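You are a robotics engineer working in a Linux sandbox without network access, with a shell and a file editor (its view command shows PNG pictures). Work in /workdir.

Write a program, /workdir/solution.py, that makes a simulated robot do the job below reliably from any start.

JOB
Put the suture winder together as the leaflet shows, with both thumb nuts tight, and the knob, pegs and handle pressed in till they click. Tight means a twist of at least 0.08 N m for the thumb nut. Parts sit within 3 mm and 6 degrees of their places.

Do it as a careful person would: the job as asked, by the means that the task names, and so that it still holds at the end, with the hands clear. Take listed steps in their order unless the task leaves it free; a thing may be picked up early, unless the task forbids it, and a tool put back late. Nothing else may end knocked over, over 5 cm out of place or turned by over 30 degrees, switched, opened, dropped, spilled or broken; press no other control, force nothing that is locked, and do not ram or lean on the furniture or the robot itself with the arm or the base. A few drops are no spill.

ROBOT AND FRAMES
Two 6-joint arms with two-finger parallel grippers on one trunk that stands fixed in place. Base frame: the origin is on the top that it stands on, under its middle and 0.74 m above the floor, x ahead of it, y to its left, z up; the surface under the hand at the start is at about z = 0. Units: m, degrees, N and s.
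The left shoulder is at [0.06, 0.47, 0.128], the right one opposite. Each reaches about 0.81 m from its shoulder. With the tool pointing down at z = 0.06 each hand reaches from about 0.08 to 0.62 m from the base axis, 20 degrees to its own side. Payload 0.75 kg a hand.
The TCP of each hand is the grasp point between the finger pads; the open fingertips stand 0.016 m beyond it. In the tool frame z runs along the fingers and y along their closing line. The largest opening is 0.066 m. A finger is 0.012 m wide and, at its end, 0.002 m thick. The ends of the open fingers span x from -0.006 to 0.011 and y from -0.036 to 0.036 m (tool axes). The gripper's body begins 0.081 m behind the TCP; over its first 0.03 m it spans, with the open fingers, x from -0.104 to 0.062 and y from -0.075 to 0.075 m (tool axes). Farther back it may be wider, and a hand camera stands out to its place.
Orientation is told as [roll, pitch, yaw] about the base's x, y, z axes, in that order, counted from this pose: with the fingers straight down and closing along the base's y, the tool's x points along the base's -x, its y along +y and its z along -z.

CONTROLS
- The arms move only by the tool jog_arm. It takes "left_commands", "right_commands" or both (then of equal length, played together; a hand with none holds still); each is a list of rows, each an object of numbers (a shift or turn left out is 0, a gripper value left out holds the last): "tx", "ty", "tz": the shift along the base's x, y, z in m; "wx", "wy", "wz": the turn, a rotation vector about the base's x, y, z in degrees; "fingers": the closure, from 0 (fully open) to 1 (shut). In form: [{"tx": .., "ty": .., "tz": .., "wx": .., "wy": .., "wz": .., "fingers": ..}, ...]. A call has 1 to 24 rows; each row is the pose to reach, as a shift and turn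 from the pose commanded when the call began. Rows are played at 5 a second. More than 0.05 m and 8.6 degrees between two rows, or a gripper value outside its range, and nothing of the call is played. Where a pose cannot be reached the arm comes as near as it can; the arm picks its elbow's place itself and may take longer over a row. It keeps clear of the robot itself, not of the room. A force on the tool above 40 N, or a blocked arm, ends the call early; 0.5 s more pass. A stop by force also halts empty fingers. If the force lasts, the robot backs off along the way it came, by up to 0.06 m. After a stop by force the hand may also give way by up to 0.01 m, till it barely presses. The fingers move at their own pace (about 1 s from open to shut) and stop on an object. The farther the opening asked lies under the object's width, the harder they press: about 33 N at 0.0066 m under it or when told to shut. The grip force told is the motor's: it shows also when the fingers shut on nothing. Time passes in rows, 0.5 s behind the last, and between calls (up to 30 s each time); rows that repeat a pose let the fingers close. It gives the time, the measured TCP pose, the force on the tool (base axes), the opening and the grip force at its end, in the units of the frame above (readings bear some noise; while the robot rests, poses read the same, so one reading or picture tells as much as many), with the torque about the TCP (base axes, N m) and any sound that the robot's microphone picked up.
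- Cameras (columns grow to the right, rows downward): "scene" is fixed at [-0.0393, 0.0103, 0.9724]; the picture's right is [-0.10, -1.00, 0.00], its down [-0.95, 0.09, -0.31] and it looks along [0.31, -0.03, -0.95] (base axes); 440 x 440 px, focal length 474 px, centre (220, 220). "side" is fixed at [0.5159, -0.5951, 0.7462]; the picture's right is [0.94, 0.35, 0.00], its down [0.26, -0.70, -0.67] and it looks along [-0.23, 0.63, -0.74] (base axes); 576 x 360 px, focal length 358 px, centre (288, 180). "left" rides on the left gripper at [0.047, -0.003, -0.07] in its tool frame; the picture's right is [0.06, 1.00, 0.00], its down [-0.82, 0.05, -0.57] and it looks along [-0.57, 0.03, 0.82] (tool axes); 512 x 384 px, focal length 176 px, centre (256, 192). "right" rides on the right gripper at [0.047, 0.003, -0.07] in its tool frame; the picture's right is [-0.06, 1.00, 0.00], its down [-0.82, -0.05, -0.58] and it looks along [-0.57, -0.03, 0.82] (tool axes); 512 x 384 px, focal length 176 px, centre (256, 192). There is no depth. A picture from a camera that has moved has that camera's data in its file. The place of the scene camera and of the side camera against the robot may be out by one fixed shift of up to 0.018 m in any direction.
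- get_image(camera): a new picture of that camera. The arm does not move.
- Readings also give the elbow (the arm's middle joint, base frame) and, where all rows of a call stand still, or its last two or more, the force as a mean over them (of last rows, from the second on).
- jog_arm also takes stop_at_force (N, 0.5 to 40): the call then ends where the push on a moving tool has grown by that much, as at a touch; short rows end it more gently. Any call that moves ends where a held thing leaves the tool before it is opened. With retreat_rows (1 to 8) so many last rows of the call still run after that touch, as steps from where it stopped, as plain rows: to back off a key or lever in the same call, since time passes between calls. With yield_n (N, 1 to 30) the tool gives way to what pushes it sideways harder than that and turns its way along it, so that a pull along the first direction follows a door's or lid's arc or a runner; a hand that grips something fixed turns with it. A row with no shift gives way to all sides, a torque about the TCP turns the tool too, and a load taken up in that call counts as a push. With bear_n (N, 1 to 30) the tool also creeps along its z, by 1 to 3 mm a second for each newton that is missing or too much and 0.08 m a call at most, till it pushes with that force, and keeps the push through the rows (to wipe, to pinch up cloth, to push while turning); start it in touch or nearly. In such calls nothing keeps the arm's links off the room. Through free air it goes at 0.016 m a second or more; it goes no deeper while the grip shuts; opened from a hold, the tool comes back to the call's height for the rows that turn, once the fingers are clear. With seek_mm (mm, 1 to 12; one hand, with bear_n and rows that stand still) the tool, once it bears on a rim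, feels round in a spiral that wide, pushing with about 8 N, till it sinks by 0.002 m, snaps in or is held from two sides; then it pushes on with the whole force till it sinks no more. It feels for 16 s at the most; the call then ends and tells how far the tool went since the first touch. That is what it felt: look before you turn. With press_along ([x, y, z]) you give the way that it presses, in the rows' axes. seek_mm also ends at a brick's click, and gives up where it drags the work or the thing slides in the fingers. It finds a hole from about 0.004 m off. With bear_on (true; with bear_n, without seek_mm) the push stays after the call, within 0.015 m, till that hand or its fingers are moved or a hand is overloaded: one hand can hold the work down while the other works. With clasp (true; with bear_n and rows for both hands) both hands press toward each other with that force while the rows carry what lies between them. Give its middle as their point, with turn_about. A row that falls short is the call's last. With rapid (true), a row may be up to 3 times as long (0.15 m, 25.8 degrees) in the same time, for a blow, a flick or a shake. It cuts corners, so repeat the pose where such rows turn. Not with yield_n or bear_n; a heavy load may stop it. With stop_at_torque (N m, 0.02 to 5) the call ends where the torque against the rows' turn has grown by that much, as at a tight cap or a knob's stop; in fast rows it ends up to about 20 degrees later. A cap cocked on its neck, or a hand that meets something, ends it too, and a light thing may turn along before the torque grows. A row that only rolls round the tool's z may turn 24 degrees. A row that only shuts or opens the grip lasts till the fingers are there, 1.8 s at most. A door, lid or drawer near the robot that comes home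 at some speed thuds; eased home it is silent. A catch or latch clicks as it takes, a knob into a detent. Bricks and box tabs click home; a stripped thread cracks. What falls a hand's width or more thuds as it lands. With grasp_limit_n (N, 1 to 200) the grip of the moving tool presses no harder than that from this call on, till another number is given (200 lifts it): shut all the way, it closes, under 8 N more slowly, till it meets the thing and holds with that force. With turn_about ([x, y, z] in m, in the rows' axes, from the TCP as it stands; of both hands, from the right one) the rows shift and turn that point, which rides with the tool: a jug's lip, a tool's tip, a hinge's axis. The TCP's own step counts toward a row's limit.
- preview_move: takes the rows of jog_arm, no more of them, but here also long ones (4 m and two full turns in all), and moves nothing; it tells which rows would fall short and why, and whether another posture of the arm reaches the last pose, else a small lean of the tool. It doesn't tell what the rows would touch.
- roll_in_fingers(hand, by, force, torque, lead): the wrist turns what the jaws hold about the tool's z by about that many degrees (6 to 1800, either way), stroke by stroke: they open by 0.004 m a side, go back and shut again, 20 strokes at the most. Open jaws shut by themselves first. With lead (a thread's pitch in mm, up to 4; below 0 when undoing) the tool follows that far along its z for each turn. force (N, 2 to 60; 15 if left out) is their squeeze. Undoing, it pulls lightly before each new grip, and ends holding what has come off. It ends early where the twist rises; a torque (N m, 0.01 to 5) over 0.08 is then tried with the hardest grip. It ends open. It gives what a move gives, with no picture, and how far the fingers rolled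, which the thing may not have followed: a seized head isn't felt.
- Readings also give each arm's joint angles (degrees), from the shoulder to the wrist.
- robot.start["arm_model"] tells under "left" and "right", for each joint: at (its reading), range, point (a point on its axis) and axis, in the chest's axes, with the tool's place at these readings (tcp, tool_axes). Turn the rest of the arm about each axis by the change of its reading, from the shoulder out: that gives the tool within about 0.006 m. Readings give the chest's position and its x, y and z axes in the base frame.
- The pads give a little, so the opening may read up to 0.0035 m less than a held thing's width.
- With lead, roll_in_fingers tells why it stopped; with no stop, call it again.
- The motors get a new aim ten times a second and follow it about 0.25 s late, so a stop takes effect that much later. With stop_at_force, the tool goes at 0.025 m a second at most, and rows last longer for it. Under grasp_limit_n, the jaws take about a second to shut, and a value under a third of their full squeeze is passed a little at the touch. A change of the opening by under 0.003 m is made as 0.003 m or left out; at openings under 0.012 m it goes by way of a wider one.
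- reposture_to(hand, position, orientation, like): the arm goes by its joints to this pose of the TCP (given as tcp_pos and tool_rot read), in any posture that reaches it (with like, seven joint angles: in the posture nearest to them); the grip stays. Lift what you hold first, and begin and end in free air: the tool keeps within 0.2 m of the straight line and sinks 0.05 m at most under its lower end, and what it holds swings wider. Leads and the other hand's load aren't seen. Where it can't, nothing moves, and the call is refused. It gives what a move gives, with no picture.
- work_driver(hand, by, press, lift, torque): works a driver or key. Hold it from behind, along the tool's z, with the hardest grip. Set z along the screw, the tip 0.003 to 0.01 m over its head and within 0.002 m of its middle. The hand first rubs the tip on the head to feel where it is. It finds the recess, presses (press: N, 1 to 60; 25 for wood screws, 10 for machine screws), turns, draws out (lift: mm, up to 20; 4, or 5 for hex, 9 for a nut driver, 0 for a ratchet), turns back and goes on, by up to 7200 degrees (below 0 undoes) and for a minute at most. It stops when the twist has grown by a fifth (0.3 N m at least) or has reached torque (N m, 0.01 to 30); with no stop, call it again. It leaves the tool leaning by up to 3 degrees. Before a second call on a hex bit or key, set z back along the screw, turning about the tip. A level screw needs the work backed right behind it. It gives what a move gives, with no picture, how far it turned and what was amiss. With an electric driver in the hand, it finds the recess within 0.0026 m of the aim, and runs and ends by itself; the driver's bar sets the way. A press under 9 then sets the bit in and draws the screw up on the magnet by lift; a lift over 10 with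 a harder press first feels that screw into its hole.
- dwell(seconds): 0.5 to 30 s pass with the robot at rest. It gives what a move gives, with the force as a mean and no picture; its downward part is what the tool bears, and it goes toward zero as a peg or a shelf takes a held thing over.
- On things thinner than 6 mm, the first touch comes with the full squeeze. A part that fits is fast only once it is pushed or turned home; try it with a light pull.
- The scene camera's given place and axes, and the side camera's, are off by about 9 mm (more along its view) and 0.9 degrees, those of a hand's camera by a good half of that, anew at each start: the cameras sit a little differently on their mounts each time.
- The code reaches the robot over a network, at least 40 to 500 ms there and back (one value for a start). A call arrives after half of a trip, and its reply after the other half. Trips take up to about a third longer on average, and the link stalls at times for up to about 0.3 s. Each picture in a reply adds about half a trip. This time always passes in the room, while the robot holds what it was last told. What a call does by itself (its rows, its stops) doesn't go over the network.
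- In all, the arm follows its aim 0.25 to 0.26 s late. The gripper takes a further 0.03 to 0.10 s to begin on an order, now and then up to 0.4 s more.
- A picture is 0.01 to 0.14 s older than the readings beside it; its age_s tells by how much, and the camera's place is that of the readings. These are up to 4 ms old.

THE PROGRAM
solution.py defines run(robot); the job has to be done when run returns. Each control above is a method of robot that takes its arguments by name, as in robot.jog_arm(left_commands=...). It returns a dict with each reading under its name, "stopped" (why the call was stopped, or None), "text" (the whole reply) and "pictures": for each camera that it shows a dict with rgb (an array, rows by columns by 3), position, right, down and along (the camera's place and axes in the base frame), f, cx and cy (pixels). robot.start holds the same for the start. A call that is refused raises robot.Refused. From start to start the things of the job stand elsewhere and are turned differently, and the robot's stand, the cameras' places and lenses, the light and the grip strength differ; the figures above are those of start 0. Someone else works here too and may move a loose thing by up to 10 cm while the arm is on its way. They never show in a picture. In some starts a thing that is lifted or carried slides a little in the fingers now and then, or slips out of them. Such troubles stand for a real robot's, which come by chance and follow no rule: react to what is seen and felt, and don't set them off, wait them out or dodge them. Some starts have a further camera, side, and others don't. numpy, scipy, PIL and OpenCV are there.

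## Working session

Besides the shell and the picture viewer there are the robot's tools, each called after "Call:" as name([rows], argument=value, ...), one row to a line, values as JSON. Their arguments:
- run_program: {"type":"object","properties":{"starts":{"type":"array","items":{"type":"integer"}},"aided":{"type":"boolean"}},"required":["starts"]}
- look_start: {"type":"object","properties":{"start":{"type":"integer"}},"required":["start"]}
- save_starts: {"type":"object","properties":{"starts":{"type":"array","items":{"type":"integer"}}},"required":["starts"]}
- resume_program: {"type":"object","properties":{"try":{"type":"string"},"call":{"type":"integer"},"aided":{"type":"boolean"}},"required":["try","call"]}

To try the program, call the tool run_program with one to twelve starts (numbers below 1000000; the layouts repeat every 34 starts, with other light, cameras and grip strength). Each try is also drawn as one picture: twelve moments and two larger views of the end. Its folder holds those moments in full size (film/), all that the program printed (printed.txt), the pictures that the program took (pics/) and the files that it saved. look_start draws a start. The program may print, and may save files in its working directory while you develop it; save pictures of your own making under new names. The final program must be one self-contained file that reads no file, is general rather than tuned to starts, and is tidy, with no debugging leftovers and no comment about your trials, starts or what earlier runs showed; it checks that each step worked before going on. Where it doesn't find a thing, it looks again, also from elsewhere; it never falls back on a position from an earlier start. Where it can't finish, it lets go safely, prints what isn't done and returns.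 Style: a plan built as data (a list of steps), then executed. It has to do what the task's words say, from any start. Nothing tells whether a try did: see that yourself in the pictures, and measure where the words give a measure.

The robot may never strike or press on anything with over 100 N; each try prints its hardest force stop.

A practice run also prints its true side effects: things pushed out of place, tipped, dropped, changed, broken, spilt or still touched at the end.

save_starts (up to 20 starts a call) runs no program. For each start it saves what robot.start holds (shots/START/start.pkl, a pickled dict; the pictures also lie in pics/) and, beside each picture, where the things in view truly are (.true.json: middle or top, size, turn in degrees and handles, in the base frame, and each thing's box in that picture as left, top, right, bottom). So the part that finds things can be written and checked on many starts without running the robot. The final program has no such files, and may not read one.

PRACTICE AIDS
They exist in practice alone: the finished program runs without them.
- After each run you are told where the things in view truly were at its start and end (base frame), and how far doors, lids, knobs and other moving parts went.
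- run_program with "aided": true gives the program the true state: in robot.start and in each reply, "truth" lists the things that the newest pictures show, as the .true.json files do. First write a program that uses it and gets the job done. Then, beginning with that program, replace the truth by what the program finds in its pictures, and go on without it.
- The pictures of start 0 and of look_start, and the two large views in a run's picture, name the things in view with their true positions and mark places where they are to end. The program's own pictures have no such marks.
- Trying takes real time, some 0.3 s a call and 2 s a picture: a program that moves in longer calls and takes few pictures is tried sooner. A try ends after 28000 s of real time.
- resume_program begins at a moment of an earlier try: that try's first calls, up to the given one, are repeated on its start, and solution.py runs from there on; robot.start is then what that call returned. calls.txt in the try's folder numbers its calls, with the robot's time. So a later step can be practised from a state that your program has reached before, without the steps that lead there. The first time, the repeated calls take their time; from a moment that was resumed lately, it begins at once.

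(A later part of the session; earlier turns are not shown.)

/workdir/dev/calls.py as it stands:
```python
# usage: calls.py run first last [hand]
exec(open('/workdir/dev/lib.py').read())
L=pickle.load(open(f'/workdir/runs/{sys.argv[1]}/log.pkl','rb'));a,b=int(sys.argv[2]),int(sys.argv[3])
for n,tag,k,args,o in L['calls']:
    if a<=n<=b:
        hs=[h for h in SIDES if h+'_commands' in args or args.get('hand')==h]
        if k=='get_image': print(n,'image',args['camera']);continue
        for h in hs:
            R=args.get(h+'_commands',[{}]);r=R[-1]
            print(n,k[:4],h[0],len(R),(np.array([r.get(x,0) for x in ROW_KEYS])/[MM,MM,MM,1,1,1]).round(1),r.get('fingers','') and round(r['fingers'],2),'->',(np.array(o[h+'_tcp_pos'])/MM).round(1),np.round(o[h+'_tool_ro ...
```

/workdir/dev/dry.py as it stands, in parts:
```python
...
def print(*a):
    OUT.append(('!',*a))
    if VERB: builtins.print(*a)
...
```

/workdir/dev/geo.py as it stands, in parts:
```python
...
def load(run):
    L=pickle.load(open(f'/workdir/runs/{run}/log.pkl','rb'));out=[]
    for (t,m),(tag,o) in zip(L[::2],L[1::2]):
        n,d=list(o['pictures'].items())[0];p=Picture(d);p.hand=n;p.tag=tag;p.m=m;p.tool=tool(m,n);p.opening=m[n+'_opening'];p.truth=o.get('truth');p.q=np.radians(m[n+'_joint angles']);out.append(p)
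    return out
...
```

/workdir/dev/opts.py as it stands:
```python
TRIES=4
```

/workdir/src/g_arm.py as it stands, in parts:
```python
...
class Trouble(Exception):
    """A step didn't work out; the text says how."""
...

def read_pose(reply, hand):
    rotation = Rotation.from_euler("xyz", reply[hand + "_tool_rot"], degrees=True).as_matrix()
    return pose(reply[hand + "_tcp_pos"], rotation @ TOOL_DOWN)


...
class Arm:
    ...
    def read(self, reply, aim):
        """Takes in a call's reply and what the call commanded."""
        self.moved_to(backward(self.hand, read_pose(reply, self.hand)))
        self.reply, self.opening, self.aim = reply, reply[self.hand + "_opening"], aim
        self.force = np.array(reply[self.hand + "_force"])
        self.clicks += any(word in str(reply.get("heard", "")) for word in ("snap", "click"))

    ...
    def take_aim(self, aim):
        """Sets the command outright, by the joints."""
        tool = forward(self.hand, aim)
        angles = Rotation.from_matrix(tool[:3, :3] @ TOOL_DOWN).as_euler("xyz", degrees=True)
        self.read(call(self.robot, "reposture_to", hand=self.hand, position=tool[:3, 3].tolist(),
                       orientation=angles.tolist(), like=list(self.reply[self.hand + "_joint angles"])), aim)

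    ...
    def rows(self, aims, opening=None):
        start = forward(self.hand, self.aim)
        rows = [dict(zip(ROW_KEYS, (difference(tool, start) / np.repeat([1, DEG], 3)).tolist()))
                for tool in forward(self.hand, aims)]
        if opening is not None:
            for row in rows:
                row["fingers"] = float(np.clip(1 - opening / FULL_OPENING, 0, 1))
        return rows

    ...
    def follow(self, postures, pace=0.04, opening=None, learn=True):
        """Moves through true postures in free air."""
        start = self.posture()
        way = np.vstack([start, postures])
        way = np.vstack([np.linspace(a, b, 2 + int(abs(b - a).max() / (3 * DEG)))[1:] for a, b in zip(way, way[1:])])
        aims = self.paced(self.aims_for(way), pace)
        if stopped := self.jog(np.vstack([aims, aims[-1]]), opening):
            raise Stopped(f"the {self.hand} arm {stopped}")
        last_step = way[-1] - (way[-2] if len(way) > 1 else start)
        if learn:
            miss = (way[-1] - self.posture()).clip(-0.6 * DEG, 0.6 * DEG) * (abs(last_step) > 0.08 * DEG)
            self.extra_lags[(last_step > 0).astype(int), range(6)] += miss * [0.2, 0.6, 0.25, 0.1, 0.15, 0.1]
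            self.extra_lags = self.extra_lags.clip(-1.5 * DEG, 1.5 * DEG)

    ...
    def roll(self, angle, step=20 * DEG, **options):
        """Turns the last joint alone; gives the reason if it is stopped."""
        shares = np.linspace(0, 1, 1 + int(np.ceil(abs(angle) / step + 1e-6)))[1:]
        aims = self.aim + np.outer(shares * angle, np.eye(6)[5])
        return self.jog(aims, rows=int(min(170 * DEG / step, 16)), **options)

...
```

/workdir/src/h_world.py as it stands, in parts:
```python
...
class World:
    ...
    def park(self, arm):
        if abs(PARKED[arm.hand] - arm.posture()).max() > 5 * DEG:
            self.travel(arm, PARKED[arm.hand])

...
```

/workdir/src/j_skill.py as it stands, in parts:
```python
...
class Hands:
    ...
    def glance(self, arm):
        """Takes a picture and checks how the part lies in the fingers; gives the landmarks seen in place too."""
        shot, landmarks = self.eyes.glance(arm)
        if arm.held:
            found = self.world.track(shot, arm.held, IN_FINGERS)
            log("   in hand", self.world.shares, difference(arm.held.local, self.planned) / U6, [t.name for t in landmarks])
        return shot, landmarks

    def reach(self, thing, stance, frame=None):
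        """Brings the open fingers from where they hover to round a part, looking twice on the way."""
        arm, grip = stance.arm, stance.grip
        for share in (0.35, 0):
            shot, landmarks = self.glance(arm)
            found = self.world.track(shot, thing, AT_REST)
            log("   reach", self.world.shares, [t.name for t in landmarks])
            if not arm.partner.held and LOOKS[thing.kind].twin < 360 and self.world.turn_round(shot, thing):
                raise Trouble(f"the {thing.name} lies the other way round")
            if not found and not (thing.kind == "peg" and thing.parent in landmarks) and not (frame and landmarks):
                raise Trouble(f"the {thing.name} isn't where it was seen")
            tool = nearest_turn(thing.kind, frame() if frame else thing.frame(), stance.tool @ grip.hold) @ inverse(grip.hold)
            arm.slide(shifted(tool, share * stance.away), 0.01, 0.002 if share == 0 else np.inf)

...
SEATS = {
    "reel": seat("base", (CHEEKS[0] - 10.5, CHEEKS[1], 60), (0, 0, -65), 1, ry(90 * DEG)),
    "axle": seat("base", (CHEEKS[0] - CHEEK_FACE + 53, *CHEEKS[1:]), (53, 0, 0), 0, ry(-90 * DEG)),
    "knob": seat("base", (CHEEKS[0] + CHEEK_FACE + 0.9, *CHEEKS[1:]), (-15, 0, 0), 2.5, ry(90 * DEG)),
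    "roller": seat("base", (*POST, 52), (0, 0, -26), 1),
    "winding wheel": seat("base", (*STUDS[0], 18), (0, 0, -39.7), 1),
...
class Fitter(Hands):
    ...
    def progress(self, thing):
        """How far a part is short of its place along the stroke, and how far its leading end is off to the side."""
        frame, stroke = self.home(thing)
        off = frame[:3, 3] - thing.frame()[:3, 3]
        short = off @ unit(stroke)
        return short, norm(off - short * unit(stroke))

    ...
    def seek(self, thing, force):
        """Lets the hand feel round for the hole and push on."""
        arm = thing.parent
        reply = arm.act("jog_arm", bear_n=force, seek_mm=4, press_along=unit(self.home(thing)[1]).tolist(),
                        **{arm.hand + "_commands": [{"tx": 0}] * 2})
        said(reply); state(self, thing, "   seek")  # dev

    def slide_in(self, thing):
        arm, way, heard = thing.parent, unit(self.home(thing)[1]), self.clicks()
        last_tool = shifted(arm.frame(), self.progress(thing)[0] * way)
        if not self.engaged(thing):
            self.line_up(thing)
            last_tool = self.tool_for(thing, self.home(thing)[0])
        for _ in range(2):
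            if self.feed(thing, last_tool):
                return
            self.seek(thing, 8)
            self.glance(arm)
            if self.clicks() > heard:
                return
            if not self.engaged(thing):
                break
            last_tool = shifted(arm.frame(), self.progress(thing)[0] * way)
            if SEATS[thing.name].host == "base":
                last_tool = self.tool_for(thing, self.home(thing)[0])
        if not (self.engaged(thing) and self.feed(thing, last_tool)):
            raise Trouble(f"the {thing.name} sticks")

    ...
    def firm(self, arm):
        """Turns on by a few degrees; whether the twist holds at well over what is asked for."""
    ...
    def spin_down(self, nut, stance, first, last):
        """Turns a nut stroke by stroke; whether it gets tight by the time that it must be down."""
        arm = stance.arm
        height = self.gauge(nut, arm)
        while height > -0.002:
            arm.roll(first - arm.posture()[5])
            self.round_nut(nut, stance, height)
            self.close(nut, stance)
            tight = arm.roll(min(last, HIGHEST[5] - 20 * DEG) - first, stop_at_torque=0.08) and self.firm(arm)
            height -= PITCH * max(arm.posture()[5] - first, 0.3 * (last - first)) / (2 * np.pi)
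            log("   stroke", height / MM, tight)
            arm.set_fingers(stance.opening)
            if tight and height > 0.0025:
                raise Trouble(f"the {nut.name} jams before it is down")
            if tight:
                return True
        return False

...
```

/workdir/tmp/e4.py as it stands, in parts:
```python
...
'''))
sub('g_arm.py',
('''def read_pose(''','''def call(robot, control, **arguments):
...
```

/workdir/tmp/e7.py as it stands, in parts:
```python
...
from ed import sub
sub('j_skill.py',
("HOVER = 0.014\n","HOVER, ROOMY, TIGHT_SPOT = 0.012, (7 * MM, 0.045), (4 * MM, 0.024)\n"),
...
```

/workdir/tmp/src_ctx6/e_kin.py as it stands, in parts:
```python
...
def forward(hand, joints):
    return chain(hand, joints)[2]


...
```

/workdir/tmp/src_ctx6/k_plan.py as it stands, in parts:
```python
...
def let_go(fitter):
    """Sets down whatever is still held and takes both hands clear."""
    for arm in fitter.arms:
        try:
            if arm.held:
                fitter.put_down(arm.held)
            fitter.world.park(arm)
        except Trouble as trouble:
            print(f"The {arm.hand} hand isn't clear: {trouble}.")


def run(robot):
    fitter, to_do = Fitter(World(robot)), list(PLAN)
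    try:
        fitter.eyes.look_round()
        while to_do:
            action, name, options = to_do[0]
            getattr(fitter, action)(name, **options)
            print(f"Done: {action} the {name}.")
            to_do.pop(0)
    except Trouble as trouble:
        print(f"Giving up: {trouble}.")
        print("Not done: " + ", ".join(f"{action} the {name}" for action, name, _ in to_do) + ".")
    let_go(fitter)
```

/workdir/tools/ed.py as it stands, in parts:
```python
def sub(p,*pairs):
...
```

```bash
cd /workdir; sed -n 222,230p runs/030_start7/dev.txt | cut -c1-150; python3 - <<'EOF' | cut -c1-230
import pickle,numpy as np
L=pickle.load(open('/workdir/runs/030_start7/log.pkl','rb'))
for n,tag,k,a,o in L['calls']:
    if 328<=n<=352 and k!='get_image':
        h='left';R=a.get(h+'_commands',[{}])
        print(n,k[:4],len(R),[round(R[-1].get(x,0)*s,1) for x,s in(('tx',1e3),('ty',1e3),('tz',1e3),('wz',1))],R[-1].get('fingers'),(np.array(o[h+'_tcp_pos'])*1000).round(1),'roll',o[h+'_joint angles'][-1],'F',o[h+'_force'],'T',o[h+'_ft_torque'][2],'op',o[h+'_opening'],'t',o['time'],o.get('heard',''),(o['stopped'] or '')[:60])
EOF
sed -n 277,300p runs/030_start17/dev.txt | cut -c1-150
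```

```text
   screwing 0.52 left -160.0 160.0 0.11
   gauge True -0.15 (array([ 30.4 , -36.35,  53.18]), 88.0)
   gauge True -0.09 (array([ 30.49, -36.33,  53.19]), 88.0)
   closed 20.7 32.6
   firm 0.18 0.86 [ 0.8 -2.4 -0.6] 20.5
   firm 0.16 1.2 [-0.2 -1.7  0.1] 20.5
   stroke -0.36 True
Done: tighten the first nut.
== mount second nut call 381 shot 77 t 702 real 462
328 jog_ 8 [0.0, 0.0, 0.0, -154.0] None [212.6  52.5  65.3] roll -147.1 F [2.3, -1.3, 0.1] T 0.02 op 0.0205 t 609.3  
329 jog_ 2 [0.9, 0.5, -0.7, 1.0] 0.5151515151515151 [211.9  52.3  65.5] roll -147.4 F [-0.6, 3.1, -2.7] T 0.01 op 0.0315 t 610.5  
330 jog_ 8 [0.0, 0.0, 0.0, 153.9] None [211.7  51.6  65.3] roll 6.5 F [2.3, -4.6, 0.8] T 0.01 op 0.0315 t 612.9  
331 jog_ 8 [0.0, 0.0, 0.0, 153.9] None [211.6  51.7  65.4] roll 159.9 F [1.8, -2.8, 0.1] T 0.01 op 0.0315 t 615.3  
332 jog_ 3 [-0.3, 1.9, -10.5, -0.7] None [211.5  52.   63.5] roll 159.5 F [-3.0, 5.4, 1.4] T 0.02 op 0.0315 t 616.7  
333 jog_ 2 [-0.7, -2.4, 8.9, -0.1] 1.0 [211.6  52.1  63.5] roll 159.6 F [-0.4, 1.7, 0.1] T -0.01 op 0.0201 t 618.0  
334 jog_ 8 [0.0, 0.0, 0.0, -154.0] None [211.2  54.5  63.1] roll 6.2 F [-0.9, 6.2, 1.0] T 0.04 op 0.0205 t 621.5  
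335 jog_ 8 [0.0, 0.0, 0.0, -154.0] None [212.7  52.7  62.6] roll -147.4 F [1.7, -1.7, 0.0] T 0.01 op 0.0205 t 623.9  
336 jog_ 2 [1.2, 0.7, -0.9, 1.0] 0.5151515151515151 [212.   52.6  63.1] roll -147.5 F [-0.1, 1.3, -1.6] T 0.0 op 0.0325 t 625.1  
337 jog_ 8 [0.0, 0.0, 0.0, 153.9] None [211.9  52.1  63.4] roll 6.0 F [0.7, -0.2, -0.3] T 0.01 op 0.0325 t 627.5  
338 jog_ 8 [0.0, 0.0, 0.0, 153.9] None [212.2  52.2  63.5] roll 159.9 F [1.1, -5.7, 0.4] T -0.04 op 0.0325 t 629.9  
339 jog_ 2 [-0.5, -0.5, 0.9, -0.6] 1.0 [211.6  52.1  63.5] roll 160.2 F [0.7, -2.6, -0.6] T 0.07 op 0.0205 t 631.1  
340 jog_ 8 [0.0, 0.0, 0.0, -154.0] None [196.9  57.6  64.4] roll 57.1 F [-4.6, 9.6, -1.2] T 0.0 op 0.0 t 633.8  stopped in row 6 (left hand): the torque grew by the amount 
341 repo 1 [0.0, 0.0, 0.0, 0] None [196.9  57.4  64.6] roll 57.3 F [-0.9, 4.2, -1.6] T 0.05 op 0.0 t 634.8  
342 repo 1 [0.0, 0.0, 0.0, 0] None [196.9  57.3  64.7] roll 57.3 F [-1.4, 2.4, -2.1] T 0.06 op 0.0 t 635.8  
343 jog_ 1 [0.0, 0.0, 0.0, -2.5] None [196.8  57.2  64.8] roll 55.2 F [-0.4, 2.8, -2.1] T 0.05 op 0.0 t 636.8  
344 jog_ 1 [0.0, 0.0, 0.0, -2.5] None [195.9  56.9  65. ] roll 52.5 F [-1.3, 5.3, -2.9] T 0.0 op 0.0 t 637.8  
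345 jog_ 1 [0.0, 0.0, 0.0, -2.5] None [196.3  56.9  65.2] roll 50.2 F [-0.5, 4.6, -2.8] T 0.08 op 0.0 t 638.8  
346 jog_ 1 [0.0, 0.0, 0.0, -2.5] None [195.8  56.8  65.4] roll 47.5 F [-2.7, 4.0, -3.3] T 0.01 op 0.0 t 639.8  
347 jog_ 1 [0.0, 0.0, 0.0, -2.5] None [196.2  56.9  65.4] roll 45.3 F [-0.3, 3.5, -2.3] T 0.03 op 0.0 t 640.8  
348 jog_ 2 [-0.7, -0.7, 1.0, 0.6] 0.5151515151515151 [196.2  56.7  65.6] roll 45.1 F [-0.9, 3.2, -2.7] T 0.01 op 0.0319 t 641.9  
349 jog_ 6 [0.0, 0.0, 0.0, 115.2] None [188.8  45.4  68.2] roll 157.8 F [-0.2, -18.0, -5.8] T -0.54 op 0.0325 t 643.9  
350 jog_ 5 [16.5, -0.4, -12.5, -3.4] None [191.8  44.5  66.7] roll 155.9 F [-9.5, -12.5, 13.0] T -0.05 op 0.0304 t 645.7  
351 jog_ 5 [1.5, -0.7, 0.4, 0.6] None [191.9  44.4  66.7] roll 155.9 F [-15.9, 3.7, 3.1] T -0.11 op 0.0304 t 647.4  
352 jog_ 5 [1.0, 0.6, -1.4, 0.1] None [192.1  44.3  66.7] roll 156.0 F [-12.6, -6.0, 8.1] T -0.13 op 0.0302 t 649.2  
Mishap with the second nut: the fingers didn't shut squarely on the second nut.
find base 1 [(1.86,[261,-41,40])]
  twins [1.55, 0.94]
== mount second nut call 480 shot 95 t 862 real 535
find second nut 1 [(2.09,[354,-22,59])]
   seated? [6.7 2.5] 0.04
   screwing 0.66 right -160.0 160.0 0.22
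   gauge True 1.04 (array([92.97, 13.76, 53.38]), 178.0)
   gauge True 1.17 (array([92.93, 13.8 , 53.37]), 178.0)
   closed 20.8 30.0
   firm 0.12 0.85 [4.2 5.2 1.5] 20.5
   firm 0.13 0.6 [ -6.8 -12.1  -2.4] 20.5
   firm 0.16 0.85 [6.7 8.4 3.5] 20.5
   stroke 0.9 True
Done: tighten the second nut.
== mount handle call 503 shot 98 t 903 real 553
   holes 3.0
find handle 1 [(1.87,[536,-288,7])]
  twins [1.57, 1.26]
   plan 3.09 right 
   reach 0.83 []
   ends [0.8  0.67]
   reach 0.81 []
   ends [0.85 0.65]
```

```bash
cd /workdir; grep -h "stroke.*\(True\|False\)" runs/030_start*/dev.txt | awk '{printf "%s%s ",$2,substr($3,1,1)}'; echo; grep -h "gauge" runs/030_start*/dev.txt | awk '{printf "%s%s ",substr($2,1,1),$3}' | cut -c1-600; echo; cat runs/030_start9/printed.txt | tail -5 | cut -c1-300; python3 - <<'EOF' | cut -c1-230
import pickle,numpy as np,glob
for p in sorted(glob.glob('/workdir/runs/030_start*/log.pkl')):
  L=pickle.load(open(p,'rb'))
  for n,tag,k,a,o in L['calls']:
    s=o.get('stopped')
    if s and 'torque grew' not in s and 'it sank' not in s: print(p[18:26],n,tag,k,s[:110])
EOF
```

```text
-0.72T -0.38T 0.31T -0.25T -1.11T 0.17T 0.72T 0.72T -0.61T 0.39F 0.9T -1.26T -0.28T 0.17T -0.18T -0.68T -0.72T -1.43F -1.7T -0.41T -0.36F -0.62F -0.89T -0.07F -0.34T -0.43F -0.36T 0.27T -0.16T 0.0T 
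T5.3 T5.53 F3.0 T6.72 T6.5 T6.56 F3.0 F3.0 T6.05 T5.99 T6.24 T6.42 T7.16 T6.97 T6.76 T6.97 T5.58 T5.64 T6.66 T6.7 T1.04 T1.17 T5.61 T5.85 T6.14 T5.97 T6.2 T6.17 T6.28 T6.08 T5.57 T5.58 T5.5 T5.66 T4.87 T4.8 T6.11 T5.84 T5.87 T5.9 T6.37 T6.17 T5.93 T5.87 T-0.15 T-0.09 T6.34 T6.43 T6.13 T6.09 T6.44 T6.26 

calls 535 shots 116 real 655 cpu 50
start17/ 463 second nut jog_arm stopped in row 6 (right hand): the held thing left the tool; the commanded pose is now the measured one
start5/l 386 first nut jog_arm stopped in row 1 (left hand): the held thing left the tool; the commanded pose is now the measured one
start6/l 361 first nut jog_arm stopped in row 1 (right hand): the held thing left the tool; the commanded pose is now the measured one
start9/l 254 crank wheel jog_arm stopped in row 2 (right hand): the force on the tool passed its limit at 40 N (the readings are from after the
```

```bash
cd /workdir; grep -n -A32 "== mount crank" runs/030_start9/dev.txt | cut -c1-170; python3 dev/calls.py 030_start9 246 260 | cut -c1-200
```

```text
147:== mount crank wheel call 224 shot 59 t 414 real 340
148-find crank wheel 1 [(2.08,[395,-406,14])]
149-   seated? [-18.09 420.78] 105.85
150-   plan 0.52 right 
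151-   reach 0.86 ['block']
152-   reach 0.91 []
153-   closed 24.6 32.7
154-   in hand 0.9 [-0.52 -0.02  0.58 -0.13  0.12 -0.04] ['block']
155-   in hand 0.93 [-0.46 -0.03  0.51 -0.05  0.29  0.  ] ['base']
156-   in hand 0.92 [-0.45 -0.04  0.5  -0.03  0.25  0.01] ['base']
157-   feed short 35.1 off 1.0 F [-0.  0.  3.] op 24.6 
158-   feed short 28.6 off 0.3 F [-3. -4.  2.] op 24.6 
159-   feed short 21.5 off 0.3 F [2. 3. 3.] op 24.6 
160-   feed short 17.1 off 0.5 F [-0.  0.  2.] op 24.6 
161-   feed short 10.9 off 0.2 F [0. 2. 3.] op 24.6 
162-   feed short 5.7 off 0.2 F [3. 2. 9.] op 24.6 
163-   feed short 5.6 off 0.2 F [ 5.  3. 17.] op 24.6 
164-   feed short 5.5 off 0.3 F [ 2.  3. 17.] op 24.6 
165-   feed short 5.6 off 0.3 F [-5. -6. 11.] op 24.6 
166-   feed short 5.5 off 0.3 F [ 0. -1. 17.] op 24.6 
167-   >> time: 469.2 | the right tool went since the first touch: [-0.0001, 0.0007, -0.0002] | stopped in row 2 (right hand): the force on the tool passed its limit at 4
168-   seek short 5.4 off 0.2 F [-3. -3. -2.] op 24.6 
169-   in hand ((0.69), (0.84)) [-1.4  -0.11  3.31  0.15 -0.42  0.17] ['base']
170-   feed short 3.2 off 0.4 F [ 9. 12. -0.] op 24.6 
171-   feed short 2.5 off 0.8 F [-6. -9. 10.] op 24.6 
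172-   in hand ((0.79), (0.86)) [-2.35 -0.18  3.9   0.33 -1.64  0.44] ['base']
173-   seated? [1.64 0.38] 1.45
174-   seated? [1.64 0.38] 1.45
175-Done: mount the crank wheel.
176-== mount first nut call 264 shot 68 t 482 real 382
177-find first nut 1 [(1.77,[283,-132,6])]
178-   seated? [-46.63 122.09] 0.1
179-   plan 0.5 right 
246 jog_ r 4 [ 2.6 -1.5 -5.4  0.5  0.4 -0.3]  -> [402.9  10.   74.1] [ -1.  16. -95.] F [2. 3. 3.] op24.6 t449  
247 jog_ r 4 [-2.3  1.8 -4.8 -0.2 -0.6  0.4]  -> [402.2  10.3  69.7] [ -1.  16. -94.] F [-0.  0.  2.] op24.6 t450  
248 jog_ r 5 [ 2.9 -2.1 -7.4  0.2  0.7 -0.5]  -> [403.2  10.2  63.6] [ -1.  16. -94.] F [0. 2. 3.] op24.6 t452  
249 jog_ r 4 [-3.1  1.7 -6.5 -0.4 -0.3  0. ]  -> [402.6  10.5  58.4] [ -1.  16. -95.] F [3. 2. 9.] op24.6 t453  
250 jog_ r 4 [ 3.  -2.  -4.8  0.4  0.3 -0.1]  -> [402.9  10.4  58.3] [ -1.  16. -95.] F [ 5.  3. 17.] op24.6 t455  
251 jog_ r 3 [ 0.9 -1.  -2.4 -0.3 -0.4  0.1]  -> [402.9  10.3  58.2] [ -1.  16. -95.] F [ 2.  3. 17.] op24.6 t456  
252 jog_ r 2 [-0.8  0.4  0.8 -0.1 -0.1  0.2]  -> [402.9  10.3  58.3] [ -1.  16. -94.] F [-5. -6. 11.] op24.6 t457  
253 jog_ r 2 [-0.6  0.3 -1.9  0.   0.  -0. ]  -> [403.   10.3  58.2] [ -1.  16. -94.] F [ 0. -1. 17.] op24.6 t458  
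254 jog_ r 2 [0. 0. 0. 0. 0. 0.]  -> [402.8  10.9  58.1] [ -1.  15. -95.] F [4. 4. 5.] op24.6 t469  stopped in row 2 (right hand): the force on the tool passed its limit 
255 repo r 1 [0. 0. 0. 0. 0. 0.]  -> [402.7  10.8  58.1] [ -1.  15. -95.] F [-3. -3. -2.] op24.6 t470  
256 repo l 1 [0. 0. 0. 0. 0. 0.]  -> [299.8 433.1 332.5] [-3. -2. -1.] F [2. 0. 1.] op31.5 t471  
257 image right
258 jog_ r 5 [ 2.  -1.6  8.5  2.7 -0.7  0.9]  -> [403.3   9.5  58.4] [ -1.  17. -94.] F [ 9. 12. -0.] op24.6 t473  
259 jog_ r 14 [ -4.9  -0.2 -31.8  -2.6   1.5   0. ]  -> [403.1  10.1  57.8] [ -0.  17. -94.] F [-6. -9. 10.] op24.6 t477  
260 image right
```

```bash
cd /workdir; cat > tmp/e.py <<'EOF'
exec(open('/workdir/tools/ed.py').read())
sub('j_skill.py',
('''                return
            self.seek(thing, 8)
''','''                return
            self.glance(arm)
            if self.progress(thing)[0] < SEATS[thing.name].left + 0.002:
                return
            self.seek(thing, 8)
'''),
('''        while height > -0.002:
''','''        while height > -0.003:
'''),
('''            tight = arm.roll(min(last, HIGHEST[5] - 20 * DEG) - first, stop_at_torque=0.08) and self.firm(arm)
''','''            step = (20 if height > 0.0023 else 7) * DEG
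            stopped = arm.roll(min(last, HIGHEST[5] - 20 * DEG) - first, step, stop_at_torque=0.08)
            if arm.opening < 0.8 * stance.grip.width:
                raise Trouble(f"the fingers slid off the {nut.name}")
            tight = stopped and self.firm(arm)
'''))
sub('g_arm.py',
('''def read_pose(''','''def within_reach(hand, postures):
    if not np.isfinite(postures).all():
        raise Trouble(f"the {hand} arm can't reach there")
    return postures


def read_pose('''),
('''        tool = forward(self.hand, aim)
        angles''','''        tool = forward(self.hand, within_reach(self.hand, aim))
        angles'''),
('for tool in forward(self.hand, aims)]','for tool in forward(self.hand, within_reach(self.hand, aims))]'),
('way = np.vstack([start, postures])','way = np.vstack([start, within_reach(self.hand, postures)])'))
sub('k_plan.py',
(('''    for arm in fitter.arms:
        try:''','def run('),'''    for arm in fitter.arms:
        for action in [functools.partial(fitter.put_down, arm.held)] * bool(arm.held) + [lambda: fitter.world.park(arm)]:
            try:
                action()
            except Trouble as trouble:
                print(f"The {arm.hand} hand isn't clear: {trouble}.")


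'''))
EOF
python3 tmp/e.py; cat solution.py; echo "TRIES=5" > dev/opts.py
```

```text
exec(open('/workdir/dev/lib.py').read()); exec(open('/workdir/dev/harness.py').read())
exec(open('/workdir/dev/main.py').read())
```

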